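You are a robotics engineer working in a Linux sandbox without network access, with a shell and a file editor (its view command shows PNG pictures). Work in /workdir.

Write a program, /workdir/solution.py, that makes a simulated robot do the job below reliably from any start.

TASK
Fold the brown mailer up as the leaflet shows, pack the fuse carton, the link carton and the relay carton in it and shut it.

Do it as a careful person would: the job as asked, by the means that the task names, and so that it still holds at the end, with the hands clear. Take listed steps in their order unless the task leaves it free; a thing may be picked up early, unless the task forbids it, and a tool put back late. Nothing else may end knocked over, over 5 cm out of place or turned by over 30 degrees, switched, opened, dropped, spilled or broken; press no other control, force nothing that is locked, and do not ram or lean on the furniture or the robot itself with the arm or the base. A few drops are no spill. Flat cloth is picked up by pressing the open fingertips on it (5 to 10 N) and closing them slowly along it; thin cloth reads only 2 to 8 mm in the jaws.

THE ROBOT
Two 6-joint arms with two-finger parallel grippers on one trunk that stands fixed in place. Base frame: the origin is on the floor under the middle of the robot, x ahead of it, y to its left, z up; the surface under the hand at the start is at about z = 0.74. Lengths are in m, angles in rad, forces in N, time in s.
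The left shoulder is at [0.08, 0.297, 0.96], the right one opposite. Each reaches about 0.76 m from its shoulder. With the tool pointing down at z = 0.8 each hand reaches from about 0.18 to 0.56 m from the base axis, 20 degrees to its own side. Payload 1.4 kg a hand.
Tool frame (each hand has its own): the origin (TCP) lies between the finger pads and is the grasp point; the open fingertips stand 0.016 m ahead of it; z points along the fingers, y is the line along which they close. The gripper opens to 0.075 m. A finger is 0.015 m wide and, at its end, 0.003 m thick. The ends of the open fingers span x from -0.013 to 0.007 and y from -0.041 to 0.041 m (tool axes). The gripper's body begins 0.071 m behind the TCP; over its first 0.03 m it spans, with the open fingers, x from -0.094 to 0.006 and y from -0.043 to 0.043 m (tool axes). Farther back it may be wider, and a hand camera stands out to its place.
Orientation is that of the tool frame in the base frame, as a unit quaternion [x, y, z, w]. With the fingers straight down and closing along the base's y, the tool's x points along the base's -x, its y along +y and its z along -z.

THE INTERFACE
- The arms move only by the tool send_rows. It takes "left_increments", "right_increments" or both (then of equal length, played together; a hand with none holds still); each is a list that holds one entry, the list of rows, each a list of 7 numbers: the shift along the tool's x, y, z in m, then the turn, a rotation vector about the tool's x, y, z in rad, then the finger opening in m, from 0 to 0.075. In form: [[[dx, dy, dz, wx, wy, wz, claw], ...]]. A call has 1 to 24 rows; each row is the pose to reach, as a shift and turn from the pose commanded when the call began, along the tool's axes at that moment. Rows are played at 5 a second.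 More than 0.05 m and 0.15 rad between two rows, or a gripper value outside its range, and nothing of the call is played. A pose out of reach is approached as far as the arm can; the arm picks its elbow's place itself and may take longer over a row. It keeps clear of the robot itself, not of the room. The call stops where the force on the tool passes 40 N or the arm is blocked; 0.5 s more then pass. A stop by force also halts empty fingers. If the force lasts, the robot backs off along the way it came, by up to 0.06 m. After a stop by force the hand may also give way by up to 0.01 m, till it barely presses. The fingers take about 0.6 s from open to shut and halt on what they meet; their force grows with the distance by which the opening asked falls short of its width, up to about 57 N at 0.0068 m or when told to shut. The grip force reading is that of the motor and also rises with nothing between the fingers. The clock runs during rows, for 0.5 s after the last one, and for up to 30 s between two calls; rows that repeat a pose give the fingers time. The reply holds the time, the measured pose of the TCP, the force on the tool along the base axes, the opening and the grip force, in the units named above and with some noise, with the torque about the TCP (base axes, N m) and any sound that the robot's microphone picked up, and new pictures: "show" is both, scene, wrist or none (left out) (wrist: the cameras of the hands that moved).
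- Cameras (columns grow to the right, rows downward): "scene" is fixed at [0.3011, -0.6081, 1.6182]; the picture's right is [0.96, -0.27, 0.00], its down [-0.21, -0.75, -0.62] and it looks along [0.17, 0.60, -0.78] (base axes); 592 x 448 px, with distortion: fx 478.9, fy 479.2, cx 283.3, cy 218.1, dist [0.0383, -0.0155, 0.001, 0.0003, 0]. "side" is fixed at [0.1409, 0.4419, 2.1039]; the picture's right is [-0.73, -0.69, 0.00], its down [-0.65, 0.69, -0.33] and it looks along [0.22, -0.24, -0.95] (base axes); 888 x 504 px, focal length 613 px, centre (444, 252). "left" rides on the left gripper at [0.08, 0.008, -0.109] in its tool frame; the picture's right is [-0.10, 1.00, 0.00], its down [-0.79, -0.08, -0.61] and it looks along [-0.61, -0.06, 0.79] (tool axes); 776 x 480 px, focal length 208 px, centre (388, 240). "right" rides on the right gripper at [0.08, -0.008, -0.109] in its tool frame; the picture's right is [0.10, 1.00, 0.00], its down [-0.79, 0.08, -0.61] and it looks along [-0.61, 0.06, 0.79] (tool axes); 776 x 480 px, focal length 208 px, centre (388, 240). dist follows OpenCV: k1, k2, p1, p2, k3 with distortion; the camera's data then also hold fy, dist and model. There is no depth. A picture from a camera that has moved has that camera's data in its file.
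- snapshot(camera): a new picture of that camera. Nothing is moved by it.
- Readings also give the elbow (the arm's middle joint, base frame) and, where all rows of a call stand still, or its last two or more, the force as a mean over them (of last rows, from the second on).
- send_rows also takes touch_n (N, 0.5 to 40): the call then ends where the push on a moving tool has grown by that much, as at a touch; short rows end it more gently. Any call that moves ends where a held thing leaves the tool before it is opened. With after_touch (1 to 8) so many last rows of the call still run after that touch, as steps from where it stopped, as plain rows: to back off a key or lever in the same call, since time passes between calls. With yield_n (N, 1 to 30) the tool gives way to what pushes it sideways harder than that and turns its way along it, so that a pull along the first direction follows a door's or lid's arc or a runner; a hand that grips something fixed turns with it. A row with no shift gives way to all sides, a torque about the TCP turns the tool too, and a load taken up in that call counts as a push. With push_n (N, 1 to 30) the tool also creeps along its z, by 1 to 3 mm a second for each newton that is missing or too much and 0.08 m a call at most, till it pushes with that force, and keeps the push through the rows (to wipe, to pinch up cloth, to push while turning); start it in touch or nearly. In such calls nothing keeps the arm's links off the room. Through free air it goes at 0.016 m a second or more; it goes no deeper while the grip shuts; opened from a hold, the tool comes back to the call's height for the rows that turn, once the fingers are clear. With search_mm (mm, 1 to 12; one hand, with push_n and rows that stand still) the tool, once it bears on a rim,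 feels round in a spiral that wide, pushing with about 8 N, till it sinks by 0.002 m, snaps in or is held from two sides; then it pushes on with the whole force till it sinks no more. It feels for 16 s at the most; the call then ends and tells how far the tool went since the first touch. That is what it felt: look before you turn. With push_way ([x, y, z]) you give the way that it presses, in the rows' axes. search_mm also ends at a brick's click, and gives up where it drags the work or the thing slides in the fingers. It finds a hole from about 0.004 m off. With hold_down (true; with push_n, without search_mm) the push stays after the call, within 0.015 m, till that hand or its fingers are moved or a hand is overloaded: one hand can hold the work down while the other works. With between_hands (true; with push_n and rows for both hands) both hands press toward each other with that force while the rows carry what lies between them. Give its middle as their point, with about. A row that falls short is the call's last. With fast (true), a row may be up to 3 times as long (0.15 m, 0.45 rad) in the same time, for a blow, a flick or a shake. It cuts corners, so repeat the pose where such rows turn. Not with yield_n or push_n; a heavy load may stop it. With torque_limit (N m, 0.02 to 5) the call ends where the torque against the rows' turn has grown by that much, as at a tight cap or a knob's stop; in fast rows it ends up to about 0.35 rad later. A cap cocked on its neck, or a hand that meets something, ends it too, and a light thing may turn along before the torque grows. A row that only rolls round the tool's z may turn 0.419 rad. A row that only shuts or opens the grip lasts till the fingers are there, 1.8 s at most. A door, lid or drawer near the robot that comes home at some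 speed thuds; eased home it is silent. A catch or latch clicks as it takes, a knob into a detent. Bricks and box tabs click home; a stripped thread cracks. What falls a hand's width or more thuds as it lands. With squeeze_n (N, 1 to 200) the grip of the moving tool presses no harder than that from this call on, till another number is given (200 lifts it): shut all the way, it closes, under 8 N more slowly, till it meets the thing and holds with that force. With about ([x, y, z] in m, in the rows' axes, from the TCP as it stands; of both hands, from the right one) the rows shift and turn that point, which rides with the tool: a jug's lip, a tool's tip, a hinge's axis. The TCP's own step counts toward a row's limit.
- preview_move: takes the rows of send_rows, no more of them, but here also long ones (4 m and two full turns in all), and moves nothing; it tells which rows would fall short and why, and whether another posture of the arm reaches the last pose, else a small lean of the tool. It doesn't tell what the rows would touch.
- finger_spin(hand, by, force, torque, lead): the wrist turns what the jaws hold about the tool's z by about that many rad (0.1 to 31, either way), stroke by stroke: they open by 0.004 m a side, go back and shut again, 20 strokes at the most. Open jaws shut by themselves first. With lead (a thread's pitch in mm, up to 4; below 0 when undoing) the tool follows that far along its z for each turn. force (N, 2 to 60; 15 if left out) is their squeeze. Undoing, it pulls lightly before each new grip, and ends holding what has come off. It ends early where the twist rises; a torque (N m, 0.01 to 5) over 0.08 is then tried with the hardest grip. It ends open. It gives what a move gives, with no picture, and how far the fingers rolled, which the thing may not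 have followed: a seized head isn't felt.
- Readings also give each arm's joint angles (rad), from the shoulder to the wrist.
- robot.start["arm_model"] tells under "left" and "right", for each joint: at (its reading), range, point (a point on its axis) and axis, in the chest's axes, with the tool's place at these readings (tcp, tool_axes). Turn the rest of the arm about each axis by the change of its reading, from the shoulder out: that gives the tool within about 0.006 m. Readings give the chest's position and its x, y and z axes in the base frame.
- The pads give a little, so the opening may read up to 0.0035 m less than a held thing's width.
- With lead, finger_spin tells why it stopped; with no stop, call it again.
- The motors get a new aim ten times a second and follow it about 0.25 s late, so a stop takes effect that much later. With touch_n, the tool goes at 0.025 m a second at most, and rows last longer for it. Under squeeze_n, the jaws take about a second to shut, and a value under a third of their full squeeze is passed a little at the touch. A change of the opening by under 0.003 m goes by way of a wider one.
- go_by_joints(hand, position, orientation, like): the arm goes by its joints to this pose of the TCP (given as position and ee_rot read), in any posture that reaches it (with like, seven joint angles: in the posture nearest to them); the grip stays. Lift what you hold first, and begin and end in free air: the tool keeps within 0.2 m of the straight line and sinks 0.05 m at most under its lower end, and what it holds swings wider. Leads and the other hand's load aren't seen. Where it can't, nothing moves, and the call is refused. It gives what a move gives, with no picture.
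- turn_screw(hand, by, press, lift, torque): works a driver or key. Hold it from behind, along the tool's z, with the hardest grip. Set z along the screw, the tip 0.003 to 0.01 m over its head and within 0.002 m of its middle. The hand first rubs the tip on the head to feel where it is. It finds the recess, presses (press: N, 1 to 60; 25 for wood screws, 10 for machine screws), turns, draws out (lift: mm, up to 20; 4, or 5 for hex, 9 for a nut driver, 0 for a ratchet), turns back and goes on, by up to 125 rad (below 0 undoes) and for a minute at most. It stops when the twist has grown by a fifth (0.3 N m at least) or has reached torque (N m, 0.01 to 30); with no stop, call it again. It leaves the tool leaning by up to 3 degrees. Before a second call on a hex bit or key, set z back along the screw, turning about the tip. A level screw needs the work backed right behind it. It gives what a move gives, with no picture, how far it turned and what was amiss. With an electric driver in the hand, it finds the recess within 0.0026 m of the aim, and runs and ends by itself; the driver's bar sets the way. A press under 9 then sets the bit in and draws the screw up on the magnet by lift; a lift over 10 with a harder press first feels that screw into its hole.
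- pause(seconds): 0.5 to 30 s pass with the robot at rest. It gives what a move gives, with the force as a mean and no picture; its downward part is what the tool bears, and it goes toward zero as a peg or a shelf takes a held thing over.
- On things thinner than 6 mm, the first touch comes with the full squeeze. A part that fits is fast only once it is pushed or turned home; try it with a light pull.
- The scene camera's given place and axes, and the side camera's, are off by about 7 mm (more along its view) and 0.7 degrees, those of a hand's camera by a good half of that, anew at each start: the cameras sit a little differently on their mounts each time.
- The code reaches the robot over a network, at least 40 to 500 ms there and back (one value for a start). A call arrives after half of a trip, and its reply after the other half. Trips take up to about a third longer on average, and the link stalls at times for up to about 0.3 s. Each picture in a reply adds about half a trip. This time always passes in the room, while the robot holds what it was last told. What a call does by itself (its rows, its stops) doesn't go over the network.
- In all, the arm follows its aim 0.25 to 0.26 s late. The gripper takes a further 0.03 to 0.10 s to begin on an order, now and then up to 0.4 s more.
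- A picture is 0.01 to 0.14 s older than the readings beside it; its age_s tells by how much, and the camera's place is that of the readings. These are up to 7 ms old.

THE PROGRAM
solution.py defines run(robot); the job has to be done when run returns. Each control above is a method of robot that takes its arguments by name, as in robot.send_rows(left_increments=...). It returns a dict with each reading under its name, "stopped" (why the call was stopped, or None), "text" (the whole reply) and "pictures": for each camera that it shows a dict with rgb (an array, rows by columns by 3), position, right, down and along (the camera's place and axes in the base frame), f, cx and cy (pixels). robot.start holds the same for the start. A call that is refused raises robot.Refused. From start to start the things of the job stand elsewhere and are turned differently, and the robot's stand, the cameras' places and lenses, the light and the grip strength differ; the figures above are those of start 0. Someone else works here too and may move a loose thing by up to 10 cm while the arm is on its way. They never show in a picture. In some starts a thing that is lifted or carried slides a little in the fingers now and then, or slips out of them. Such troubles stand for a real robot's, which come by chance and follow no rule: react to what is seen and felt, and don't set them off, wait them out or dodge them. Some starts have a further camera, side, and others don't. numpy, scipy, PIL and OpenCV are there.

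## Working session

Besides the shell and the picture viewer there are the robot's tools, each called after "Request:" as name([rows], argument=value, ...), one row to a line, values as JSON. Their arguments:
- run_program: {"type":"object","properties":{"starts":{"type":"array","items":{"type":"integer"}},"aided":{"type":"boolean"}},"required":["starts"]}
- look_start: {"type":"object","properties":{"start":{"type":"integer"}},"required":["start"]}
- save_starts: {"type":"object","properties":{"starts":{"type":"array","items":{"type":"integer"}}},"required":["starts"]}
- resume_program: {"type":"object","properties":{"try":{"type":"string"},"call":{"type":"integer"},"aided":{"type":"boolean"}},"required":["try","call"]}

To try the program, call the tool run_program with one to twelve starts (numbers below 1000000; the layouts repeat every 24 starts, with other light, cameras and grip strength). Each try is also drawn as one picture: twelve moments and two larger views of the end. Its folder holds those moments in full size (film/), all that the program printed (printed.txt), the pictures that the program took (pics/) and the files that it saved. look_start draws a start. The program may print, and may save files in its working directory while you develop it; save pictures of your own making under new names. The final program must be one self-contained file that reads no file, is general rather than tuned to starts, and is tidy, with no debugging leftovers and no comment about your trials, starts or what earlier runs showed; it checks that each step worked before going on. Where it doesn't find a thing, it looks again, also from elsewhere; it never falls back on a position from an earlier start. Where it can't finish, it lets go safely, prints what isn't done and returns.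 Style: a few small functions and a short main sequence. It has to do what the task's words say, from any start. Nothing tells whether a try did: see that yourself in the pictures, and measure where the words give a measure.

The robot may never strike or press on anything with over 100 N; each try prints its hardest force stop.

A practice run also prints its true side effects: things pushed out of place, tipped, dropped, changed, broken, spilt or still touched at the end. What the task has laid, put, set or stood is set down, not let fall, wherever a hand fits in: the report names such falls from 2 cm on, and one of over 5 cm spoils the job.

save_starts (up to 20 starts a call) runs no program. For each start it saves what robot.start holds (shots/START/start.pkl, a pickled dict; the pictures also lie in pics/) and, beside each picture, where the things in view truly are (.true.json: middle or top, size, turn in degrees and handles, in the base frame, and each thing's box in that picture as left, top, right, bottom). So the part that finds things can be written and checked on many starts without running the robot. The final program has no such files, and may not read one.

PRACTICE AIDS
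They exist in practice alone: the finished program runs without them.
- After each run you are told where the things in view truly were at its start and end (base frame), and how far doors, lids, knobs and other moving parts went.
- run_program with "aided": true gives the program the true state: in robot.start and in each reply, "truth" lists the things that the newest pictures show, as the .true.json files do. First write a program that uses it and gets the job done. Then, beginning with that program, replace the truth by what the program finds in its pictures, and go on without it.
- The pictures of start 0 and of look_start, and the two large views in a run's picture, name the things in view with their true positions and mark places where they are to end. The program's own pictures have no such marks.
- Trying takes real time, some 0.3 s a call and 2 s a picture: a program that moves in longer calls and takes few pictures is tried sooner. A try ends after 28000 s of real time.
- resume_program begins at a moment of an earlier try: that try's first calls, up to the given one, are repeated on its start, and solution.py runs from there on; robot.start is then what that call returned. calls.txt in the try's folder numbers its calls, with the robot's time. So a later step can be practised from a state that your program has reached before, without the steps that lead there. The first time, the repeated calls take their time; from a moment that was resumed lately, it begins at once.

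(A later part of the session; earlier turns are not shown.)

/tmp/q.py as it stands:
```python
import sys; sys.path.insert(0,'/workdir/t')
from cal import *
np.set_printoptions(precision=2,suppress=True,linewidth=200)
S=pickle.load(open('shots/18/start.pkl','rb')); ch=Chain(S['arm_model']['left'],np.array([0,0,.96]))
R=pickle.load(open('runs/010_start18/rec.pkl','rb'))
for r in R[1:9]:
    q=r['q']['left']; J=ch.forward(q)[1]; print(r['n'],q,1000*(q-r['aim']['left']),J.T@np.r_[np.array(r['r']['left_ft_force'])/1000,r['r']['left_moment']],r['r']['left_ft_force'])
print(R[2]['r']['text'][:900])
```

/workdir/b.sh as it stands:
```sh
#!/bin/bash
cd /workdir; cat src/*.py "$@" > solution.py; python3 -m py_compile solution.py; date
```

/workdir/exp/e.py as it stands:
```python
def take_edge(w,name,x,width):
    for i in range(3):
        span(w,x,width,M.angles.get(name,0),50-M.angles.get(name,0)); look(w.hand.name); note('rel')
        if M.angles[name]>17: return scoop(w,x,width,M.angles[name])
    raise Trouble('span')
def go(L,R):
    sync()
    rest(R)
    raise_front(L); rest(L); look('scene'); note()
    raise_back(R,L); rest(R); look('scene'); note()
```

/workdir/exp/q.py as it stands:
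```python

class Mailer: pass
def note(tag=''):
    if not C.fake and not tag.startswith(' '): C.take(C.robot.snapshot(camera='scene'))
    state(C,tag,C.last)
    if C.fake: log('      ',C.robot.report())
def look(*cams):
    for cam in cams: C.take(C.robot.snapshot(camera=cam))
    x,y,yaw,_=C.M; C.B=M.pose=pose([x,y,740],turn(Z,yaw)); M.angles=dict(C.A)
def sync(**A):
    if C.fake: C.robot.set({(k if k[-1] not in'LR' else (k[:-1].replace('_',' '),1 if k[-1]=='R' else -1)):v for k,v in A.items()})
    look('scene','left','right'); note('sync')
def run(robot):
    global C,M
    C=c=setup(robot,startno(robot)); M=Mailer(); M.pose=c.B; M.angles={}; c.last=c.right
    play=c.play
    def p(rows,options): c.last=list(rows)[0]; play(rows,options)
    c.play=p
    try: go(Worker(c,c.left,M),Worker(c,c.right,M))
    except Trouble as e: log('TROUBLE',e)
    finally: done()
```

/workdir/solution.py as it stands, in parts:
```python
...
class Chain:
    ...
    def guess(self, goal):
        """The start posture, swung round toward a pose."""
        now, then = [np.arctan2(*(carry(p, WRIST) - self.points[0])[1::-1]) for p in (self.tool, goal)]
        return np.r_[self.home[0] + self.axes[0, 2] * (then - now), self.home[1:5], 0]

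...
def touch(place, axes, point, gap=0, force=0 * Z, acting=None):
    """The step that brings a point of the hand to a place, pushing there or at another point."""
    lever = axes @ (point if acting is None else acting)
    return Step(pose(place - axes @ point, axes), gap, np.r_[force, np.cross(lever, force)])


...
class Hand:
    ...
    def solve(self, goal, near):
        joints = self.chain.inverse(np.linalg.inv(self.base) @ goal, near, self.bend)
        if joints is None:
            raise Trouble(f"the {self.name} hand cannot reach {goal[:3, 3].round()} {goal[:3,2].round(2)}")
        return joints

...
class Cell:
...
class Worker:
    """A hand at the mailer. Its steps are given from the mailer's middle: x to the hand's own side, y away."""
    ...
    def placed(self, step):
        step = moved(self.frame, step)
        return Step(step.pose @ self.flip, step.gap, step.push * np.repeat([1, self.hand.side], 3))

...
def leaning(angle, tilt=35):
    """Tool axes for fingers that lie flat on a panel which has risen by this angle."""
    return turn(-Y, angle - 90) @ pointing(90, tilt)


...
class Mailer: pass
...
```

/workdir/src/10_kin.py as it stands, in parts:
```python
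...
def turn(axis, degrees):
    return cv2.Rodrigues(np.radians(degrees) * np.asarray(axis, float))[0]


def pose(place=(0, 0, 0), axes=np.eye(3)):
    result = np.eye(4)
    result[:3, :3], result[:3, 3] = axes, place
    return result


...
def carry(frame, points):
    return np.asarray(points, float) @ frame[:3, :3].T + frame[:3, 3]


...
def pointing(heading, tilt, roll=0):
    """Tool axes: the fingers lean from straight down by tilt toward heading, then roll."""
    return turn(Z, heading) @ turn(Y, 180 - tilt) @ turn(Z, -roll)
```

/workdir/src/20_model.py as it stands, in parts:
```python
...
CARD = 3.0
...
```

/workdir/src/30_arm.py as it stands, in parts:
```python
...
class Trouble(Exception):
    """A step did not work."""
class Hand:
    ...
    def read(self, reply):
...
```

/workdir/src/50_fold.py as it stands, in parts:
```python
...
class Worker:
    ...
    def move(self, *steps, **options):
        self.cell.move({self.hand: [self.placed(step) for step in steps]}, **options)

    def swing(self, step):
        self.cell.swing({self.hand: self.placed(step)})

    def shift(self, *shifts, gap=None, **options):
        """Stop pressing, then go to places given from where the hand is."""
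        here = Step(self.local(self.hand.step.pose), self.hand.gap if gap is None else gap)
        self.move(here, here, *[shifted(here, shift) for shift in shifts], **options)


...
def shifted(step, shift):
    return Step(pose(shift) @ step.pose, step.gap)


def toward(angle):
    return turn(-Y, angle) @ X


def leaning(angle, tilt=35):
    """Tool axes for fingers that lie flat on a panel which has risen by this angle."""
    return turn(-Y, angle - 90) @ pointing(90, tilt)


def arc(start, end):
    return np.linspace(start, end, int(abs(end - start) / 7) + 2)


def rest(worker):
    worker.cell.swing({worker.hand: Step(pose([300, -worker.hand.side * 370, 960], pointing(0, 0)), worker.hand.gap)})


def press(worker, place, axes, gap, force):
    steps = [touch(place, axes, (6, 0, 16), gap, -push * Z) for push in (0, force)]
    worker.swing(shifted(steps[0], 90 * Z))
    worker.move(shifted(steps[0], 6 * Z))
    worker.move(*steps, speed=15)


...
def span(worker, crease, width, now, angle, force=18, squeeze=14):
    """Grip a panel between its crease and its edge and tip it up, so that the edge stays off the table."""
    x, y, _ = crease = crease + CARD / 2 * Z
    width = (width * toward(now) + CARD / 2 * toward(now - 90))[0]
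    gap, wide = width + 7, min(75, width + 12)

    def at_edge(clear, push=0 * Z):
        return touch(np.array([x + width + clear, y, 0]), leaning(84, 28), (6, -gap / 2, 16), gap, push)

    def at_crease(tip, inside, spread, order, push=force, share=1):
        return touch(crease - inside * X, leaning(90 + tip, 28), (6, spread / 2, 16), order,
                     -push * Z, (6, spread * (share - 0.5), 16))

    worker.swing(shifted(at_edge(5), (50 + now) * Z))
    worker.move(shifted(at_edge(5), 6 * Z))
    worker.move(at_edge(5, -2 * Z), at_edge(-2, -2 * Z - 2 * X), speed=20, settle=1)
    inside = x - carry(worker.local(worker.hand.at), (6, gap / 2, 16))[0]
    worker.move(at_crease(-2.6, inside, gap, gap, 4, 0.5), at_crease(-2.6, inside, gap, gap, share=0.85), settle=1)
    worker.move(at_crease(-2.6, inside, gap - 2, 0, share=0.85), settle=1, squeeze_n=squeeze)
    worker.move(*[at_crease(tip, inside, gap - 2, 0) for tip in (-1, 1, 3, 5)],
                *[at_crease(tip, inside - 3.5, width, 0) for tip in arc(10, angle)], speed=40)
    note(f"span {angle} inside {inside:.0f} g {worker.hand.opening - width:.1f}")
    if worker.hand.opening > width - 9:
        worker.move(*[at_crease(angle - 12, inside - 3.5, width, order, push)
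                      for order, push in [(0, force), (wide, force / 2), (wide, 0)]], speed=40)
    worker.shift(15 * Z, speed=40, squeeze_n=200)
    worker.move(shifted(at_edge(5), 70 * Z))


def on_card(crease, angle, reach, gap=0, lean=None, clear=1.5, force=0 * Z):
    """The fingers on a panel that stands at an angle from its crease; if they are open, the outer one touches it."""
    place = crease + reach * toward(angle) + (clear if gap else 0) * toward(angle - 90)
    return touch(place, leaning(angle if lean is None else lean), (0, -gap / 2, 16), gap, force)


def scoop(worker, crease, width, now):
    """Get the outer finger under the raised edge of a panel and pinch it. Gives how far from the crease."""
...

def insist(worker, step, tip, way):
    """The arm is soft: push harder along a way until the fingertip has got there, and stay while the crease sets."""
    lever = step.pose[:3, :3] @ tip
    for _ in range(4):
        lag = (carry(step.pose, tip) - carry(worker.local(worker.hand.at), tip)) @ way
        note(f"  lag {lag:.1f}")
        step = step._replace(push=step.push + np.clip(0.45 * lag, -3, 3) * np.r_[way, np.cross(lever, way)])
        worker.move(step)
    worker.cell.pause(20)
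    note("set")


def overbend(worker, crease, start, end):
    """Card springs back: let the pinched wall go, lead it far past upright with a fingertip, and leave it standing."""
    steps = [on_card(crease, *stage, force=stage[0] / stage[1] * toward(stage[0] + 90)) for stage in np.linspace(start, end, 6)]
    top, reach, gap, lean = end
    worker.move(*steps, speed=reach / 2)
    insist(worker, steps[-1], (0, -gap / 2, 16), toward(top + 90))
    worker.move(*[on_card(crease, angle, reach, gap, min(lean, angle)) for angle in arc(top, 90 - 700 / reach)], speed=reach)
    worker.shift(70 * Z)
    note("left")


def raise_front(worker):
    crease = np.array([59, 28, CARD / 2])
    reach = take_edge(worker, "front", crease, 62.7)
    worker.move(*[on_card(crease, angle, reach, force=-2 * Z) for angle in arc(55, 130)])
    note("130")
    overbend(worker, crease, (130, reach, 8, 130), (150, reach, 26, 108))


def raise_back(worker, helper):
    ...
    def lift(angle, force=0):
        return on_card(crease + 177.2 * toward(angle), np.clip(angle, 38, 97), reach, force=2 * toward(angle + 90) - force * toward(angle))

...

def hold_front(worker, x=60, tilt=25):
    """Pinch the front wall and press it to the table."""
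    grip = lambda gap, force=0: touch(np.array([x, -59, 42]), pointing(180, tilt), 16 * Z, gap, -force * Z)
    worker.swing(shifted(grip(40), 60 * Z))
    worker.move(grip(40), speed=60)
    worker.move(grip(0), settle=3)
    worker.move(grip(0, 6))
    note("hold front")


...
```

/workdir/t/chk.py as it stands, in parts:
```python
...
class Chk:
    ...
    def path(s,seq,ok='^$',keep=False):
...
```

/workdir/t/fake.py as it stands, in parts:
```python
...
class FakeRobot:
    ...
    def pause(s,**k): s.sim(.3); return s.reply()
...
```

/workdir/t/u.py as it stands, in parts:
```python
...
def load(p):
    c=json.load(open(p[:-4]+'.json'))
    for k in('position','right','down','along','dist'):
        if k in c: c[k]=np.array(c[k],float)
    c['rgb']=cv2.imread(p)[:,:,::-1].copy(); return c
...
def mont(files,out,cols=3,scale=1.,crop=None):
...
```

```bash
cd /workdir; ls runs/045_start18/pics | grep png | tr '\n' ' '; tail -62 runs/045_start18/calls.txt | awk '{printf "%s:%s ", $1,$4}'; cat > t/rec.py <<'E'
# rec.py RUN hand n0 n1 : tip positions of a hand in the mailer frame
import sys,glob,pickle; sys.path.insert(0,'/workdir/t')
exec(open('/workdir/src/10_kin.py').read())
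np.set_printoptions(precision=1,suppress=True,linewidth=200)
d=sorted(glob.glob('/workdir/runs/'+('' if sys.argv[1]=='-' else sys.argv[1])+'*'))[-1]; R=pickle.load(open(d+'/rec.pkl','rb')); h=sys.argv[2]
for r in R:
    if int(sys.argv[3])<=r['n']<=int(sys.argv[4]) and h+'_ft_force' in r['r']:
        B=pose([*r['M'][:2],740],turn(Z,r['M'][2])); T=inv(B)@r['at'][h]; g=r['r'][h+'_finger_gap']*500
        print(r['n'],r['M'],carry(T,(6,g,16)),carry(T,(6,-g,16)),'z',T[:3,2].round(2),'F',B[:3,:3].T@r['r'][h+'_ft_force'])
E
python3 t/rec.py 045 left 5 32;  python3 t/rec.py 045 right 48 61
```

```text
119_scene.png 120_scene.png 121_left.png 122_right.png 123_scene.png 132_scene.png 135_left.png 136_scene.png 144_scene.png 148_left.png 149_scene.png 153_scene.png 155_scene.png 163_scene.png 166_scene.png 168_scene.png 169_scene.png 176_scene.png 180_right.png 181_scene.png 93:snapshot 94:snapshot 95:snapshot 96:snapshot 97:snapshot 98:send_rows 99:send_rows 100:send_rows 101:send_rows 102:send_rows 103:send_rows 104:send_rows 105:snapshot 106:send_rows 107:send_rows 108:snapshot 109:snapshot 110:send_rows 111:send_rows 112:send_rows 113:send_rows 114:send_rows 115:send_rows 116:snapshot 117:send_rows 118:send_rows 119:send_rows 120:snapshot 121:snapshot 122:send_rows 123:send_rows 124:send_rows 125:snapshot 126:send_rows 127:snapshot 128:send_rows 129:send_rows 130:send_rows 131:send_rows 132:send_rows 133:pause 134:snapshot 135:send_rows 136:send_rows 137:snapshot 138:send_rows 139:snapshot 140:snapshot 141:send_rows 142:send_rows 143:send_rows 144:send_rows 145:send_rows 146:send_rows 147:snapshot 148:send_rows 149:send_rows 150:send_rows 151:snapshot 152:snapshot 153:send_rows 154:send_rows 5 (393, 37, -177.0, 0) [  -1.8 -127.    71. ] [ -1.7 -57.8  77.7] z [-0.5  0.1 -0.9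] F [-1.8  1.3 -1.7]
6 (393, 37, -177.0, 0) [ -26.7 -126.    50. ] [-26.8 -56.9  57.4] z [-0.5  0.1 -0.9] F [ 2.4 -1.6  0.9]
7 (393, 37, -177.0, 0) [ -28.6 -125.7    7. ] [-28.6 -56.6  14.4] z [-0.5  0.1 -0.9] F [0.7 0.7 2. ]
8 (393, 35, -177.0, 0) [ -25.6 -119.8   -0.5] [-25.3 -50.7   7.2] z [-0.5  0.1 -0.9] F [ 1.9 -2.3  3.1]
9 (393, 35, -177.0, 0) [ -25.1 -123.    -2.6] [-24.6 -53.8  -0.4] z [-0.5  0.  -0.9] F [ 4.3 -0.4 23.2]
10 (393, 35, -177.0, 0) [ -24.9 -122.3   -2.6] [-24.5 -53.7  -0.5] z [-0.5  0.  -0.9] F [ 4.2 -2.8 23.3]
11 (393, 35, -177.0, 0) [-22.7 -82.7  31.6] [-23.2 -56.1   2.5] z [-0.5 -0.7 -0.6] F [ 2.  -2.9 12.3]
13 (392, 36, -177.0, 0) [-27.4 -71.8  40.7] [-27.4 -71.8  40.7] z [-0.5 -0.7 -0.6] F [-1.6  3.6 -1.9]
14 (392, 36, -177.0, 0) [ -27.5 -127.7   69.3] [-27.2 -58.8  76.5] z [-0.5  0.1 -0.9] F [-1.6  1.9 -0.3]
17 (392, 36, -177.0, 0) [ -26.5 -126.2   61.9] [-26.3 -57.3  69.4] z [-0.5  0.1 -0.9] F [-1.9  1.2  0.6]
18 (392, 36, -177.0, 0) [ -27.7 -124.3    6.7] [-27.4 -55.5  14.5] z [-0.5  0.1 -0.9] F [-0.  -0.5  1.7]
19 (392, 34, -177.0, 0) [ -24.8 -117.6   -0.5] [-24.5 -48.7   7.4] z [-0.5  0.1 -0.9] F [-0.3 -0.1  3.8]
20 (392, 33, -177.0, 0) [ -24.5 -122.4   -2.2] [-23.8 -53.1  -0. ] z [-0.5  0.  -0.9] F [ 3.2 -0.4 21.6]
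21 (392, 33, -177.0, 0) [ -23.9 -120.5   -2.2] [-23.4 -52.5  -0.1] z [-0.5  0.  -0.9] F [ 5.1 -3.8 22.1]
22 (392, 30, -177.0, 0) [ -22.9 -104.9   37.5] [-23.  -59.4   1.8] z [-0.5 -0.6 -0.7] F [ 1.3 -1.6 18.8]
24 (392, 30, -177.0, 0) [ -28.1 -123.2   38.1] [-27.8 -58.3   3.8] z [-0.5 -0.4 -0.8] F [-0.4  0.   2. ]
25 (392, 30, -177.0, 0) [ -28.2 -117.7   47.9] [-27.9 -51.8  15.6] z [-0.5 -0.4 -0.8] F [-1.6  1.5 -2.2]
26 (392, 30, -177.0, 0) [ -27.8 -131.    69.7] [-28.  -62.7  77.2] z [-0.5  0.1 -0.9] F [-2.3  1.4 -1.1]
29 (392, 30, -177.0, 0) [ -23.2 -123.9   45. ] [-23.3 -99.7  61.9] z [-0.6  0.5 -0.7] F [-2.2  1.4 -2.3]
30 (393, -1, -178.0, 0) [ -19.5 -115.8   29.9] [-19.9 -91.6  46.9] z [-0.6  0.5 -0.7] F [-0.5 -0.6 -2.2]
31 (393, -1, -178.0, 0) [ -20.4 -111.5   32.9] [ -20.4 -111.5   32.9] z [-0.6  0.5 -0.7] F [-0.3  0.7 -0.2]
48 (393, -1, -178.0, 0) [  4.8 235.4  54.1] [  4.4 298.9  47.7] z [-0.5 -0.1 -0.9] F [-3.1 -0.1 -0.5]
49 (393, -1, -178.0, 0) [  3.4 235.9  10.9] [  3.  299.4   4.5] z [-0.5 -0.1 -0.9] F [-0.4  0.3  1.9]
50 (393, -1, -178.0, 0) [  5.8 232.5   4.7] [  5.5 296.2  -0.5] z [-0.5 -0.1 -0.9] F [ 1.8  3.3 10.2]
51 (393, -1, -178.0, 0) [  7.1 236.3  -0.7] [  7.2 299.5  -2.6] z [-0.5 -0.  -0.9] F [ 6.3 -0.6 27.3]
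52 (393, -3, -178.0, 0) [  6.7 236.8  -0.6] [  6.7 294.8  -2.6] z [-0.5 -0.  -0.9] F [ 5.9  0.2 26.6]
53 (393, -3, -178.0, 0) [  5.6 238.1   2.8] [  5.9 271.5  42. ] z [-0.5  0.7 -0.6] F [ 1.9  1.1 19. ]
55 (393, -3, -178.0, 0) [  3.8 238.8   3.1] [  3.5 291.1  47.9] z [-0.5  0.6 -0.7] F [ 3.4 -2.8  8.8]
56 (393, -2, -178.0, 0) [  4.  232.3  12.4] [  3.4 286.6  55.4] z [-0.5  0.6 -0.7] F [-3.2 -1.5 -3.2]
57 (393, -2, -178.0, 0) [  3.9 233.   74.2] [  3.6 296.9  67.6] z [-0.5 -0.1 -0.9] F [-0.2  0.  -1.4]
60 (393, -2, -178.0, 0) [  8.1 272.8  57.6] [  8.2 297.8  40.2] z [-0.6 -0.5 -0.7] F [-0.1 -0.5  1.6]
61 (393, -2, -178.0, 0) [  8.7 260.3  19. ] [  8.6 285.4   1.6] z [-0.6 -0.5 -0.7] F [0.6 0.9 0.3]
```

```bash
cd /workdir; sed -n '/^def span/,$p' exp/p.py; cat runs/034_start*/log.txt | head -30
```

```text
def span(c,hand,name,along,axes,a,P=18,S=14,back=12,swing=True,inside=7,shove=2,wait=0,w=None,margin=5):
    _,point,axis,_=PANELS[name]; out=np.cross(Z,axis); s=np.sign(axes[:,1]@out); B=c.B
    p=point+along*np.abs(axis)+1.5*Z; w=w or np.ptp(PANELS[name][3]@out[:2]); now=np.radians(c.A.get(name,0))
    w1=w*np.cos(now)+1.5*np.sin(now); g=w1+inside
    rear=lambda d,f=0*Z:moved(B,touch(p+(w1+d)*out-3*Z,turn(axis,-6)@axes,(6,s*g/2,16),g,f))
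    def st(a,d,g,cmd,f=0,k=1): return moved(B,touch(p-d*out,turn(axis,a)@axes,(6,-s*g/2,16),cmd,-f*Z,(6,-s*g*(k-.5),16)))
    if swing: c.swing({hand:up(rear(margin),50+w*np.sin(now))})
    c.move({hand:[up(rear(margin),6)]})
    c.move({hand:[rear(margin,-2*Z),rear(-2,-2*Z-shove*out)]},speed=20,settle=1)
    d=(p-carry(inv(B)@hand.at,(6,-s*g/2,16)))@out
    c.move({hand:[st(-2.6,d,g,g,4,.5),st(-2.6,d,g,g,P,.85),st(-2.6,d,g,g,P,.85)]})
    c.move({hand:[st(-2.6,d,g-2,0,P,.85)]},settle=1,squeeze_n=S); g1=hand.opening
    c.move({hand:[st(b,d,g-2,0,P) for b in(-1,1,3,5)]+[st(b,d-inside/2,w1,0,P) for b in(a/2+3,a)]},speed=40,show='wrist'); state(c,f'{name} P{P} S{S} d{d:.0f} g{g1-w1:.1f} a{a} g{hand.opening-w1:.1f}')
    if wait: c.take(c.robot.pause(seconds=wait)); c.take(c.robot.snapshot(camera=hand.name)); state(c,f'  wait {wait} g{hand.opening-w1:.1f}')
    ok=hand.opening>w1-9; g0=min(75,w1+12)
    if ok:
        s1=st(a-back,d-inside/2,w1,g0); c.move({hand:[st(a-back,d-inside/2,w1,0,P),st(a-back,d-inside/2,w1,g0,P/2),s1,s1,up(s1,15)]},speed=40)
    else: c.move({hand:[up(hand.step,15)]})
    c.move({hand:[up(rear(margin),25+w*np.sin(min(1.5,now+a/57)))]},show='wrist',squeeze_n=200); state(c,'  rel'); where(c); return ok
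def hold(c,hand,x,y,axes,f=15):
    st=lambda f=0:moved(c.B,touch(np.array([x,y,3]),axes,(6,0,16),0,-f*Z))
    c.swing({hand:up(st(),90)}); c.move({hand:[up(st(),6)]}); c.move({hand:[st(),st(f)]},speed=15); state(c,'hold',hand)
def free(c,hand,z=90):
    c.move({hand:[up(hand.step,0),up(hand.step,z)]})
def park(c,*hs): c.swing({h:Step(pose([300,-h.side*380,930],pointing(0,0)),h.gap) for h in hs})
def where(c):
    x,y,yaw,_=c.M; c.B=pose([x,y,740],turn(Z,yaw))
def run(robot):
    c=setup(robot,startno(robot))
    try: go(c,c.left,c.right)
    except Trouble as e: log('TROUBLE',e)
    finally: done()
def rest_of(q): return max(0,min(.72*(q-20),.56*q))
def grip(c,name,along,axes,a,r,g,off=0,M=0,F=0):
    """hand on a panel at angle a; tip r from the crease; off = shift toward the panel's inside face"""
    par,point,axis,_=PANELS[name]; out=np.cross(Z,axis); Rr=turn(axis,a)
    s=touch(point+along*np.abs(axis)+Rr@(r*out+off*Z),turn(axis,a-90)@axes,(0,0,16),g)
    f=-F*Z; s=s._replace(push=np.r_[f,M*axis+np.cross(point+along*np.abs(axis)-s.pose[:3,3],f)])
    return moved(c.B@panel_frames(c.A)[par],s)
def scoop(c,hand,name,along,axes,b=55,g=30):
    _,point,axis,_=PANELS[name]; out=np.cross(Z,axis); w=np.ptp(PANELS[name][3]@out[:2]); a0=c.A[name]; s=np.sign(axes[:,1]@out)
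    e=point+along*np.abs(axis)+turn(axis,a0)@(w*out-1.5*Z); d=min(45,(e[2]-6)/np.sin(np.radians(b))); u=turn(axis,b)@out
    st=lambda o,back=0:moved(c.B,touch(e+o*out-(d-back)*u,turn(axis,b-90)@axes,(0,s*g/2,16),g))
    c.swing({hand:up(st(8,d),25)}); c.move({hand:[st(8,d),st(8),st(0),grip(c,name,along,axes,b,w-d,g,g/2-4)]},speed=40)
    c.move({hand:[grip(c,name,along,axes,b,w-d,0)]},settle=3,speed=20,show='wrist'); state(c,f'scoop d{d:.0f}',hand); return w-d
def bend(c,hand,name,along,axes,r,a0,a1,k=15,wait=0):
    M=lambda a:k*(a-rest_of(max(a,c.top.get(name,0))))
    g=lambda a:grip(c,name,along,axes,a,r,0,0,M(a),2+M(a)/100)
    c.move({hand:[g(a) for a in np.linspace(a0,a1,int((a1-a0)/5)+2)]},settle=1,show='wrist'); state(c,f'bend {a1}',hand)
    for i in range(0,wait,30): c.take(c.robot.pause(seconds=min(30,wait-i)))
    c.top[name]=c.A[name]; a2=max(55,rest_of(c.top[name])+5)
    c.move({hand:[g(a) for a in np.linspace(a1,a2,int((a1-a2)/6)+2)]})
    c.move({hand:[grip(c,name,along,axes,a2,r+4,22,-2)]*3+[up(grip(c,name,along,axes,a2,66,22,-2),8)]},speed=60,show='wrist'); state(c,'  rel'); where(c)
def again(c,hand,name,along,axes,r=14):
    a=max(55,c.A[name]); off=-40*np.radians(a-c.A[name])
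    c.move({hand:[grip(c,name,along,axes,a,70,22,off),grip(c,name,along,axes,a,r+3,22,off/2)]},speed=50); c.move({hand:[grip(c,name,along,axes,a,r,0)]},settle=3); return r,a
def sync(c,**A):
    if c.fake: c.robot.set({(k if k[-1] not in'LR' else (k[:-1].replace('_',' '),1 if k[-1]=='R' else -1)):v for k,v in A.items()})
    for cam in('scene','left','right'): c.take(c.robot.snapshot(camera=cam))
    where(c); c.top={}; state(c,'sync')
def lead(c,name,point,angles,axes,tool=(0,0,16),gap=0,off=0*Z,f=0*Z):
    return moved(c.B,touch(spot(name,point,{**c.A,**angles})+off,axes,tool,gap,f))
def wait(c,t): c.take(c.robot.pause(seconds=t))
3 sync (408, -45, -93.0, 0) front=21.6 innerR=35.6
6 scoop d21 r err[-3.   7.5  8.4] F[1 0 4] g2.3 (431, -45, -93.0, 0) front=48.2
7 bend 95 r err[-4.4 10.1  7.7] F[ 5 -1 25] g2.5 (439, -42, -94.0, 0) front=80.4
9   rel (430, -43, -94.0, 0) front=39.8
12 bend 112 r err[-1.3  6.8  4.2] F[ 3  3 16] g1.9 (438, -41, -95.0, 0) front=110.3
14   rel  front=56.6
17 bend 133 r err[-2.5 -1.7  1.9] F[ 1 -1  9] g2.0 (435, -39, -96.0, 0) front=133.8
19   rel (440, -42, -95.0, 0) front=69.7
22 bend 133 r err[-1.9  0.1  1.8] F[-1  5  9] g1.9 (438, -42, -96.0, 0) front=133.1
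25   rel (435, -43, -96.0, 0) front=79.1
```

```bash
cd /workdir; cat > /tmp/r.py <<'E'
import pickle
exec(open('/workdir/solution.py').read())
st=pickle.load(open('/workdir/shots/18/start.pkl','rb'))
class R: start=st
c=Cell(R); m=Mailer(); 
for side,x0,y0,x in[(-1,400,30,110),(-1,400,70,110),(-1,400,-10,110),(1,400,0,285),(1,400,70,285),(1,400,0,225)]:
    m.pose=pose([x0,y0,740],turn(Z,180)); w=Worker(c,c.hands[side],m); h=w.hand
    for tilt in(15,25,35,45):
        ok=[]
        for a in range(10,175,5):
            p=w.placed(touch(np.array([x,20,8]),leaning(a,tilt),(0,-15,16),30)).pose
            try: h.solve(p,h.chain.guess(p)); ok.append(a)
            except Trouble: pass
        print(side,y0,x,tilt,ok[0],ok[-1],len(ok)==(ok[-1]-ok[0])//5+1)
print(c.left.chain.limits)
E
python3 /tmp/r.py
```

```text
-1 30 110 15 10 140 True
-1 30 110 25 10 150 True
-1 30 110 35 20 160 True
-1 30 110 45 30 170 True
-1 70 110 15 10 150 True
-1 70 110 25 10 160 True
-1 70 110 35 15 170 True
-1 70 110 45 30 170 True
-1 -10 110 15 10 135 True
-1 -10 110 25 10 145 True
-1 -10 110 35 20 155 True
-1 -10 110 45 30 165 True
1 0 285 15 10 165 True
1 0 285 25 10 170 True
1 0 285 35 10 170 True
1 0 285 45 15 170 True
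1 70 285 15 10 155 True
1 70 285 25 10 165 True
1 70 285 35 10 170 True
1 70 285 45 25 170 True
1 0 225 15 10 160 True
1 0 225 25 10 165 True
1 0 225 35 10 170 True
1 0 225 45 25 170 True
[[-2.6  3. ]
 [-1.5  2. ]
 [ 0.   3. ]
 [-1.5  1.5]
 [ 0.   3.1]
 [-2.   2. ]]
```

```bash
cd /workdir; python3 - <<'E'
s=open('src/50_fold.py').read()
a=s.index('def scoop('); b=s.index('def insist(')
s=s[:a]+'''def scoop(worker, crease, width):
    """Get the outer finger under the raised edge of a panel and pinch it. Gives how far from the crease."""
    reach = width - 24
    pinch = on_card(crease, 35, reach)
    ready = pinch._replace(gap=2 * (reach * toward(35)[2] - 7.5) / toward(35)[0])
    worker.swing(shifted(ready, [35, 0, 45]))
    worker.move(shifted(ready, 35 * X), ready, speed=40)
    worker.move(pinch, settle=3)
    note("scoop")
    return reach


'''+s[b:]
s=s.replace('''def leaning(angle, tilt=35):
    """Tool axes for fingers that lie flat on a panel which has risen by this angle."""
    return turn(-Y, angle - 90) @ pointing(90, tilt)''','''def leaning(angle, tilt=None):
    """Tool axes for fingers that lie flat on a panel which has risen by this angle."""
    return turn(-Y, angle - 90) @ pointing(90, np.interp(angle, [35, 90], [25, 35]) if tilt is None else tilt)''')
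s=s.replace("for angle in arc(55, 130)","for angle in arc(35, 130)")
s=s.replace("np.clip(angle, 38, 97)","np.clip(angle, 35, 97)")
s=s.replace("inside = x - carry(","inside = x + 2 - carry(")
s=s.replace("for tip in (-1, 1, 3, 5)]","for tip in (-2, -1.4, -0.8, -0.2, 0.4, 1.2, 3, 5)]")
open('src/50_fold.py','w').write(s)
E
sed -i 's/return scoop(w,x,width,M.angles\[name\])/return scoop(w,x,width)/' exp/e.py
./b.sh exp/dev.py exp/q.py exp/e.py; time python3 t/fake.py 18 393 37 -177; cat /tmp/fake/log.txt | grep -A1 -E 'span|scoop|130|TROUBLE|lift'
```

```text
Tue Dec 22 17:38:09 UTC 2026
dry run ok
10 span 50.0 inside 3 g -3.9 l err[1.2 0.5 1.2] F[ 2 -1 20] g58.8  front=52.2
       Lf/front:22N Lf/floor:24N Lf/table:8N
--
17 scoop l err[-0.   0.4  0.8] F[0 0 0] g3.2 (393, 35, -177, 0) front=34.6
       Lf/front:58N Lf/table:5
18 130 l err[-0.6  4.5  2.3] F[1 3 6] g3.1 (392, 33, -177, 0) front=129.1 back earR=-1.4
       Lf/front:63N
--
34 span 50.0 inside 4 g -4.0 r err[ 0.9 -0.1  1.3] F[ 3  0 22] g53.1  tuck=52.5
       Rf/tuck:20N Rf/lid:25N Rf/table:17N
--
41 scoop r err[ 0.  -0.2  0.4] F[0 0 0] g3.1 (392, 29, -177, 0) tuck=34.8
       Rf/tuck:58N Rf/table:5
--
45 lift r err[-0.1 -0.4  1.3] F[ 0  1 -1] g3.1  back=19.1 lid=1.9 tuck=13.6
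       Lf/floor:16N LF/front:0N Rf/tuck:59N Lf/table:3
46 lift r err[ 0.6 -1.1  1.1] F[0 2 0] g3.1 (392, 28, -177, 0) back=53.8 tuck=-1.8
       Lf/floor:15N Rf/tuck:78N LF/front:0N Lf/table:3
real	0m12.810s
user	0m12.888s
sys	0m0.072s
```

Request:
resume_program(try="044_start18", call=93, aided=true)

```text
start 18: the program ran to its end; ended at 334 s after 91 calls; force stops 0; side effects: none; picture: runs/046_start18/film.png
truly, at the start (base frame, m): brown mailer middle [0.409, -0.043, 0.741], turned -93.0 degrees; fuse carton middle [0.433, 0.261, 0.754], turned -68.0 degrees; brown mailer inside top [0.413, -0.043, 0.743], turned -93.0 degrees; link carton middle [0.328, -0.363, 0.752], turned -79.0 degrees; relay carton middle [0.325, 0.262, 0.755], turned -172.0 degrees; brown mailer right front ear middle [0.313, -0.165, 0.741], turned to -0.0 degrees (shut 90.0, open 0.0); brown mailer front wall middle [0.319, -0.038, 0.741], turned to 0.0 degrees (shut 90.0, open 0.0); brown mailer right outer wall middle [0.402, -0.178, 0.741], turned to -0.0 degrees (shut 90.0, open 0.0); brown mailer right wall top middle [0.4, -0.213, 0.741], turned to 0.0 degrees (shut 90.0, open 0.0); brown mailer right inner wall middle [0.398, -0.247, 0.741], turned to 0.0 degrees (shut 90.0, open 0.0); brown mailer right back ear middle [0.491, -0.174, 0.741], turned to 0.0 degrees (shut 90.0, open 0.0); brown mailer back wall middle [0.499, -0.048, 0.741], turned to -0.0 degrees (shut 90.0, open 0.0); brown mailer left front ear middle [0.326, 0.087, 0.741], turned to -0.0 degrees (shut 90.0, open 0.0); brown mailer left outer wall middle [0.416, 0.092, 0.741], turned to -0.0 degrees (shut 90.0, open 0.0); brown mailer left wall top middle [0.418, 0.126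, 0.741], turned to 0.0 degrees (shut 90.0, open 0.0); brown mailer left back ear middle [0.504, 0.078, 0.741], turned to 0.0 degrees (shut 90.0, open 0.0)
truly, at the end (base frame, m): brown mailer middle [0.359, 0.216, 0.767], turned -166.0 degrees; fuse carton middle [0.444, 0.288, 0.754], turned -39.0 degrees; brown mailer inside top [0.36, 0.212, 0.767], turned -166.0 degrees; link carton middle [0.328, -0.363, 0.752], turned -79.0 degrees; relay carton middle [0.325, 0.264, 0.755], turned -174.0 degrees; brown mailer front wall middle [0.348, 0.261, 0.822], turned to 77.3 degrees (shut 90.0, open 0.0); brown mailer right front ear middle [0.225, 0.232, 0.822], turned to -1.1 degrees (shut 90.0, open 0.0); brown mailer left front ear middle [0.47, 0.292, 0.821], turned to -1.1 degrees (shut 90.0, open 0.0); brown mailer right outer wall middle [0.228, 0.183, 0.767], turned to 0.1 degrees (shut 90.0, open 0.0); brown mailer right wall top middle [0.194, 0.175, 0.767], turned to -1.6 degrees (shut 90.0, open 0.0); brown mailer left outer wall middle [0.49, 0.248, 0.767], turned to 0.9 degrees (shut 90.0, open 0.0); brown mailer tuck flap middle [0.393, 0.079, 0.895], turned to -36.9 degrees (shut 90.0, open 0.0); brown mailer right inner wall middle [0.161, 0.167, 0.766], turned to -0.9 degrees (shut 90.0, open 0.0); brown mailer left wall top middle [0.524, 0.256, 0.768], turned to 0.1 degrees (shut 90.0, open 0.0); brown mailer lid middle [0.388, 0.101, 0.817], turned to 69.1 degrees (shut 90.0, open 0.0); brown mailer back wall middle [0.379, 0.135, 0.751], turned to 41.5 degrees (shut 90.0, open 0.0)
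truly, parts that move: brown mailer right front ear turns from 90 (shut) to 0 (open) degrees: -0 at the start, -8.5 to 0.1 on the way, -1.1 at the end; brown mailer front wall turns from 90 (shut) to 0 (open) degrees: 0 at the start, 0 to 140.3 on the way, 77.3 at the end; brown mailer right outer wall turns from 90 (shut) to 0 (open) degrees: -0 at the start, -0 to 0.2 on the way, 0.1 at the end; brown mailer right wall top turns from 90 (shut) to 0 (open) degrees: 0 at the start, -1.6 to 0.5 on the way, -1.6 at the end; brown mailer right inner wall turns from 90 (shut) to 0 (open) degrees: 0 at the start, -0.9 to 0 on the way, -0.9 at the end; brown mailer right back ear turns from 90 (shut) to 0 (open) degrees: 0 at the start, 0 to 0.2 on the way, 0.2 at the end; brown mailer back wall turns from 90 (shut) to 0 (open) degrees: -0 at the start, -0 to 107.8 on the way, 41.5 at the end; brown mailer left front ear turns from 90 (shut) to 0 (open) degrees: -0 at the start, -8.5 to 0.1 on the way, -1.1 at the end
```

```bash
cd /workdir; cat $(ls -d runs/* | tail -1)/log.txt
```

```text
4 sync r err[0. 0. 0.] F[ 1 -1  0] g0.0 (393, 37, -177.0, 0) 
12 span 49.8 inside 8 g -22.2 l err[ 5.2  2.6 -9.7] F[-3  4  9] g40.5  front=11.4
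16 rel l err[ 0.8 -0.1 -1.2] F[-4  1 -1] g69.1 (391, 40, -177.0, 0) 
23 span 38.6 inside 14 g -3.6 l err[ 4.6 -1.5 -2.6] F[ 2 -1 16] g58.2 (391, 33, -177.0, 0) front=50.7
28 rel l err[ 0.1  1.5 -0.3] F[-3  1  0] g69.2 (391, 32, -177.0, 0) front=19.8
32 scoop l err[1.3 2.1 1.8] F[-1  0  0] g2.7 (392, 25, -177.0, 0) front=33.4
34 130 l err[-2.   2.7  4.5] F[ 3 -3  5] g2.7 (395, 31, -177.0, 0) front=129.1
35   lag 6.9 l err[ 1.  -5.9  4.2] F[0 1 6] g26.4  front=134.3
36   lag 5.4 l err[ 1.9 -5.2  2.9] F[ 3 -5  7] g26.8  front=135.5
37   lag 3.2 l err[ 2.2 -2.   2.3] F[ 0  0 11] g26.8 (395, 29, -177.0, 0) front=137.3 front earR=-2.7 front earL=-2.7
38   lag 2.0 l err[ 2.2 -1.4  1.3] F[-1  1 11] g26.9  front=138.8 front earR=-4.8 front earL=-4.8
41 set l err[ 2.4 -0.6  0.7] F[-1 -3 11] g26.9 (395, 28, -177.0, 0) front=140.3 front earR=-8.5 front earL=-8.5
44 left l err[-0.6  0.7 -1.2] F[ 0  0 -1] g26.1 (393, 14, -177.0, 0) front=76.9 front earR=-1.2 front earL=-1.2
47  l err[-1.  -0.7 -2.4] F[0 0 0] g26.1  
54 span 49.7 inside 6 g -5.2 r err[ 6.2  2.6 -3. ] F[ 3  0 20] g51.9 (394, 13, -177.0, 0) tuck=52.9
59 rel r err[ 3.7  0.3 -0.8] F[-4 -1 -2] g63.9 (394, 14, -177.0, 0) tuck=20.4
63 scoop r err[ 4.1 -0.3 -1. ] F[1 0 2] g2.0 (393, 16, -177.0, 0) tuck=33.6
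67 held l err[ 2.4 -0.8 -1.9] F[ 2 -3 12] g0.0  
69 lift r err[ 3.5  0.7 -1.9] F[-4  2 -4] g2.1  back=13.9 tuck=13.4 lid=7.6
71 lift r err[ 7.4  3.1 -4.3] F[-5  4  0] g2.4 (393, 16, -178.0, 0) back=45.6 tuck=-0.2 lid=10.5
73 82 r err[ 6.1  3.1 -3.3] F[-1  4 14] g2.0  back=72.3
76 free l err[ 0.6  2.  -1.9] F[-1  1 -2] g0.0  tuck=-1.1 lid=11.5
78 118 r err[ 2.4 -2.4 -0.5] F[5 4 4] g2.0 (392, 18, -177.0, 0) back=107.8 tuck=-19.7 lid=8.2
79   lag 1.3 r err[ 5.9 -6.   5.1] F[4 2 9] g69.4 (358, 218, -164.0, 28) back=27.7 tuck=-62.3 lid=117.1
80   lag 0.5 r err[ 6.  -5.6  4.1] F[2 1 8] g69.4  tuck=-64.1
81   lag -0.5 r err[ 6.1 -5.2  2.8] F[ 0 -2  6] g69.4  tuck=-66.3 lid=118.0
82   lag -0.5 r err[ 6.2 -5.1  2.7] F[ 0 -1  5] g69.4  
85 set r err[ 6.  -4.4  2.3] F[1 2 5] g69.4  
88 left r err[ 2.9  0.8 -2. ] F[ 4  1 -2] g69.5 (359, 216, -166.0, 25) back=41.5 rimR=-1.6 tuck=-36.9 lid=69.1
91  r err[ 1.6  2.  -1.7] F[ 3 -2 -1] g69.5  
```

```bash
cd /workdir; ls runs/046_start18/pics | grep png | tr '\n' ' '; python3 - <<'E'
import sys,glob; sys.path.insert(0,'t')
from u import *
f=sorted(glob.glob('runs/046_start18/pics/*scene.png'))
mont([f[i] for i in(8,9,20,21,22,24)],'v/a.jpg',3,1)
print(len(f),cv2.imread(f[0]).shape)
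E
```

```text
120_scene.png 121_scene.png 122_left.png 123_right.png 124_scene.png 133_scene.png 136_left.png 137_scene.png 145_scene.png 149_left.png 150_scene.png 154_scene.png 156_scene.png 164_scene.png 167_scene.png 169_scene.png 170_scene.png 177_scene.png 181_right.png 182_scene.png 186_scene.png 190_scene.png 192_scene.png 194_scene.png 196_scene.png 199_scene.png 201_scene.png 209_scene.png 212_scene.png 214_scene.png 215_scene.png 26 (448, 592, 3)
```

View /workdir/v/a.jpg

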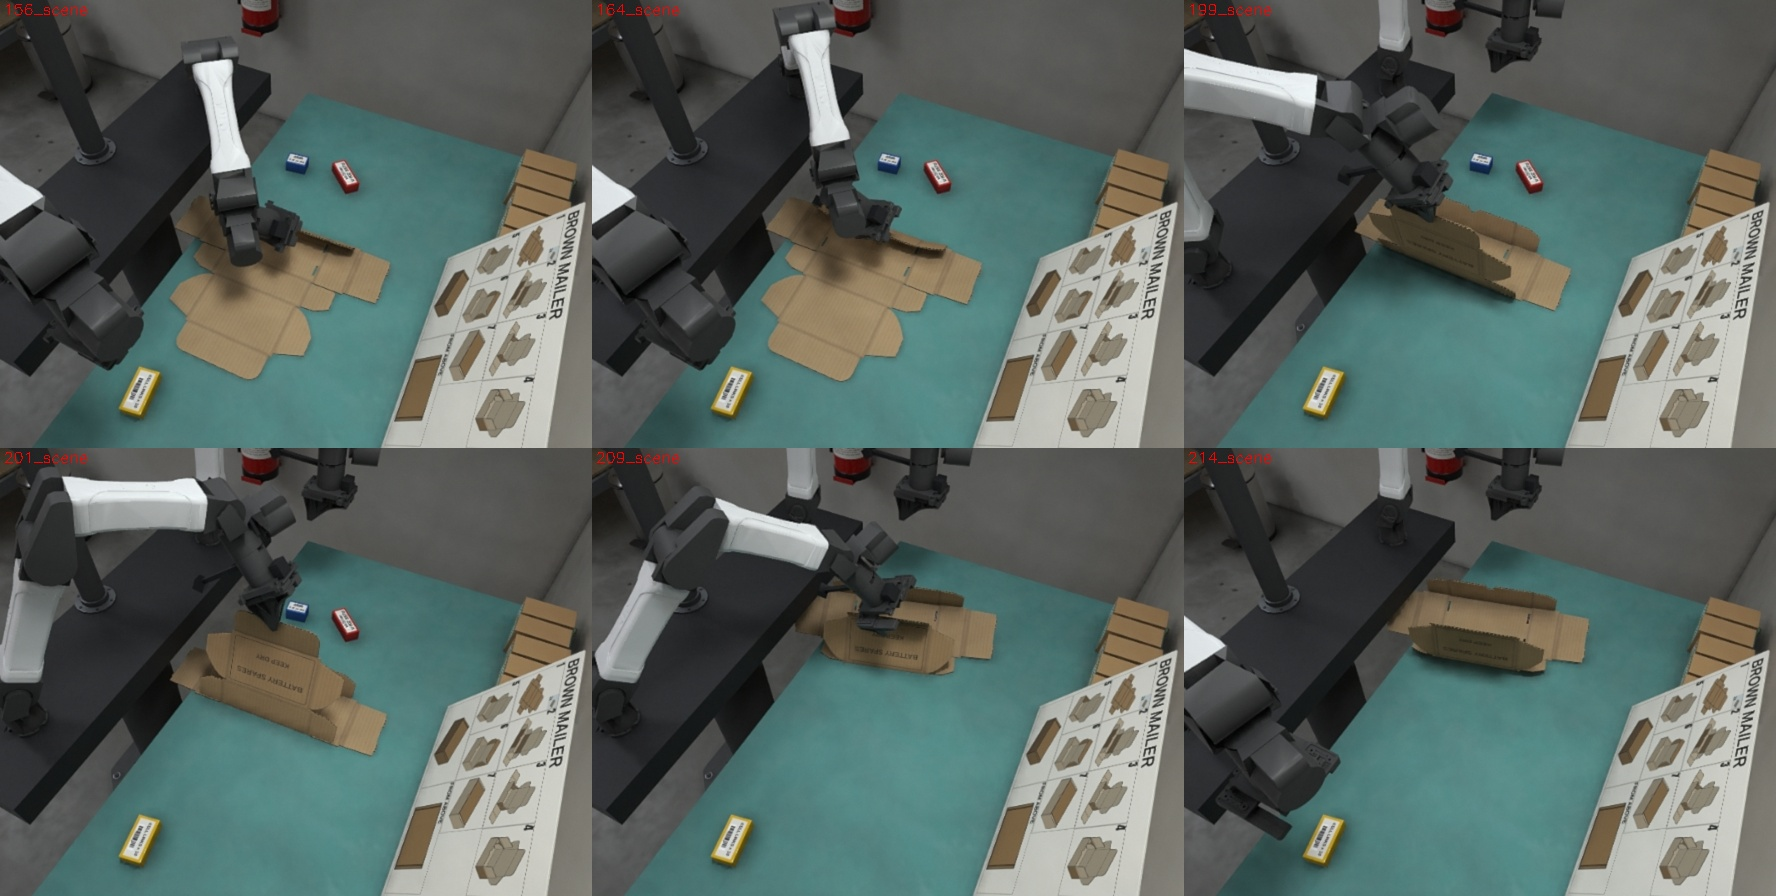

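```bash
cd /workdir
python3 - <<'E'
s=open('src/50_fold.py').read()
a=s.index('def overbend('); b=s.index('def hold_front(')
s=s[:a]+'''def work_crease(worker, steps, times=2):
    """Card springs back: bend the pinched panel far over, let the crease set there, come back and let go."""
    for _ in range(times):
        worker.move(*steps)
        worker.cell.pause(20)
        note("over")
        worker.move(*steps[::-1])
    worker.shift(0 * Z, -60 * steps[0].pose[:3, 2], gap=30, speed=60)
    note("left")


def raise_front(worker):
    crease = np.array([59, 28, CARD / 2])
    reach = take_edge(worker, "front", crease, 62.7)
    worker.move(*[on_card(crease, angle, reach, force=-2 * Z) for angle in arc(35, 84)])
    work_crease(worker, [on_card(crease, angle, reach, force=-angle / 35 * Z) for angle in arc(84, 138)], 3)


def raise_back(worker, helper):
    crease = np.array([59, 0, CARD / 2])
    reach = take_edge(worker, "tuck", crease + 177.2 * X, 57.1)

    def lift(angle, force=0):
        return on_card(crease + 177.2 * toward(angle), np.interp(angle, [35, 97, 142], [35, 97, 112]), reach,
                       force=1.5 * toward(angle + 90) - force * toward(angle))

    press(helper, np.array([15, -10, CARD]), leaning(77, 16), 0, 12)
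    worker.move(*[lift(angle) for angle in arc(3, 82)], lift(82, 7))
    note("82")
    helper.shift(75 * toward(80), [140, 0, 80])
    rest(helper)
    work_crease(worker, [lift(angle, np.interp(angle, [100, 125], [7, 3.5])) for angle in arc(82, 142)])


'''+s[b:]
open('src/50_fold.py','w').write(s)
E
cat > exp/e.py <<'E'
def take_edge(w,name,x,width):
    for i in range(3):
        if M.angles.get(name,0)>17: return scoop(w,x,width)
        span(w,x,width,M.angles.get(name,0),50-M.angles.get(name,0)); look(w.hand.name); note('rel')
    raise Trouble('span')
def go(L,R):
    sync(front=20)
    rest(R)
    raise_front(L); rest(L); look('scene'); note()
    raise_back(R,L); rest(R); look('scene'); note()
E
./b.sh exp/dev.py exp/q.py exp/e.py; time python3 t/fake.py 18 391 32 -177; cat /tmp/fake/log.txt
```

```text
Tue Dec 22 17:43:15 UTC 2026
dry run ok
3 sync r err[0. 0. 0.] F[0 0 0] g75.0 (391, 32, -177, 0) front=20.0
       
7 scoop l err[0.1 0.6 1.3] F[0 0 0] g3.2 (391, 29, -177, 0) front=34.5 back earR=-1.2
       Lf/front:60N Lf/table:5
10 over l err[-0.5  6.5  2.8] F[1 5 9] g3.1 (390, 27, -177, 0) front=136.9 back earR=0.6
       Lf/front:63N
13 over l err[-0.8  3.9  2.4] F[0 3 7] g3.2 (390, 30, -177, 0) 
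       Lf/front:63N
16 over l err[-0.6  3.1  2.2] F[0 3 7] g3.2 (390, 31, -177, 0) back earR=-0.4
       Lf/front:61N
18 left l err[-0.2  0.2 -0. ] F[-1  0  0] g30.0  front=79.6
       Lf/front:63N
20  l err[-0.1 -0.1 -0.2] F[0 1 0] g30.0  
       
26 span 50.0 inside 4 g -4.0 r err[ 0.8 -0.2  1.3] F[ 3  0 22] g53.1  tuck=52.5
       Rf/tuck:20N Rf/lid:25N Rf/table:18N
30 rel r err[-0.1 -0.  -0.1] F[-1 -1  0] g64.1  tuck=23.5
       Rf/tuck:19N Rf/lid:2N Rf/table:3
33 scoop r err[ 0.  -0.1  0.4] F[0 0 0] g3.1 (390, 32, -177, 0) tuck=34.8
       Rf/tuck:59N Rf/table:5
38 82 r err[-0.3  1.   0.3] F[0 2 8] g3.1 (389, 31, -178, 0) back=79.2 lid=4.0 tuck=-1.1
       Rf/tuck:86N Lf/floor:16N Lf/table:3
TROUBLE the right hand cannot reach [377.  96. 924.] [ 0.6 -0.2 -0.8]
real	0m11.026s
user	0m11.039s
sys	0m0.108s
```

```bash
cd /workdir; cat > /tmp/r.py <<'E'
import pickle
exec(open('/workdir/solution.py').read())
st=pickle.load(open('/workdir/shots/18/start.pkl','rb'))
class R: start=st
c=Cell(R); m=Mailer(); 
crease = np.array([59, 0, CARD / 2])
for x0,y0 in[(390,30),(390,0),(390,-40),(420,-40),(390,-70)]:
    m.pose=pose([x0,y0,740],turn(Z,180)); w=Worker(c,c.right,m); h=w.hand
    for tilt in(35,45):
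      out=[]
      for q in(70,90,110,125,140):
        ok=[0]
        for a in range(50,150,5):
            p=w.placed(touch(crease+177.2*toward(q)+33*toward(a),leaning(a,tilt),(0,0,16),0)).pose
            try: h.solve(p,h.chain.guess(p)); ok.append(a)
            except Trouble: pass
        out.append((q,ok[min(1,len(ok)-1)],ok[-1]))
      print(x0,y0,tilt,out)
E
python3 /tmp/r.py
```

```text
390 30 35 [(70, 50, 135), (90, 50, 120), (110, 50, 110), (125, 50, 105), (140, 50, 100)]
390 30 45 [(70, 50, 145), (90, 50, 130), (110, 50, 120), (125, 50, 115), (140, 50, 105)]
390 0 35 [(70, 50, 140), (90, 50, 125), (110, 50, 115), (125, 50, 110), (140, 50, 105)]
390 0 45 [(70, 50, 145), (90, 50, 140), (110, 50, 125), (125, 50, 120), (140, 50, 115)]
390 -40 35 [(70, 50, 145), (90, 50, 135), (110, 50, 125), (125, 50, 120), (140, 50, 115)]
390 -40 45 [(70, 50, 145), (90, 50, 145), (110, 50, 135), (125, 50, 130), (140, 50, 125)]
420 -40 35 [(70, 50, 145), (90, 50, 135), (110, 50, 125), (125, 50, 115), (140, 50, 110)]
420 -40 45 [(70, 50, 145), (90, 50, 145), (110, 50, 135), (125, 50, 130), (140, 50, 125)]
390 -70 35 [(70, 50, 145), (90, 50, 140), (110, 50, 130), (125, 50, 125), (140, 50, 120)]
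390 -70 45 [(70, 50, 145), (90, 50, 145), (110, 50, 145), (125, 50, 135), (140, 50, 130)]
```

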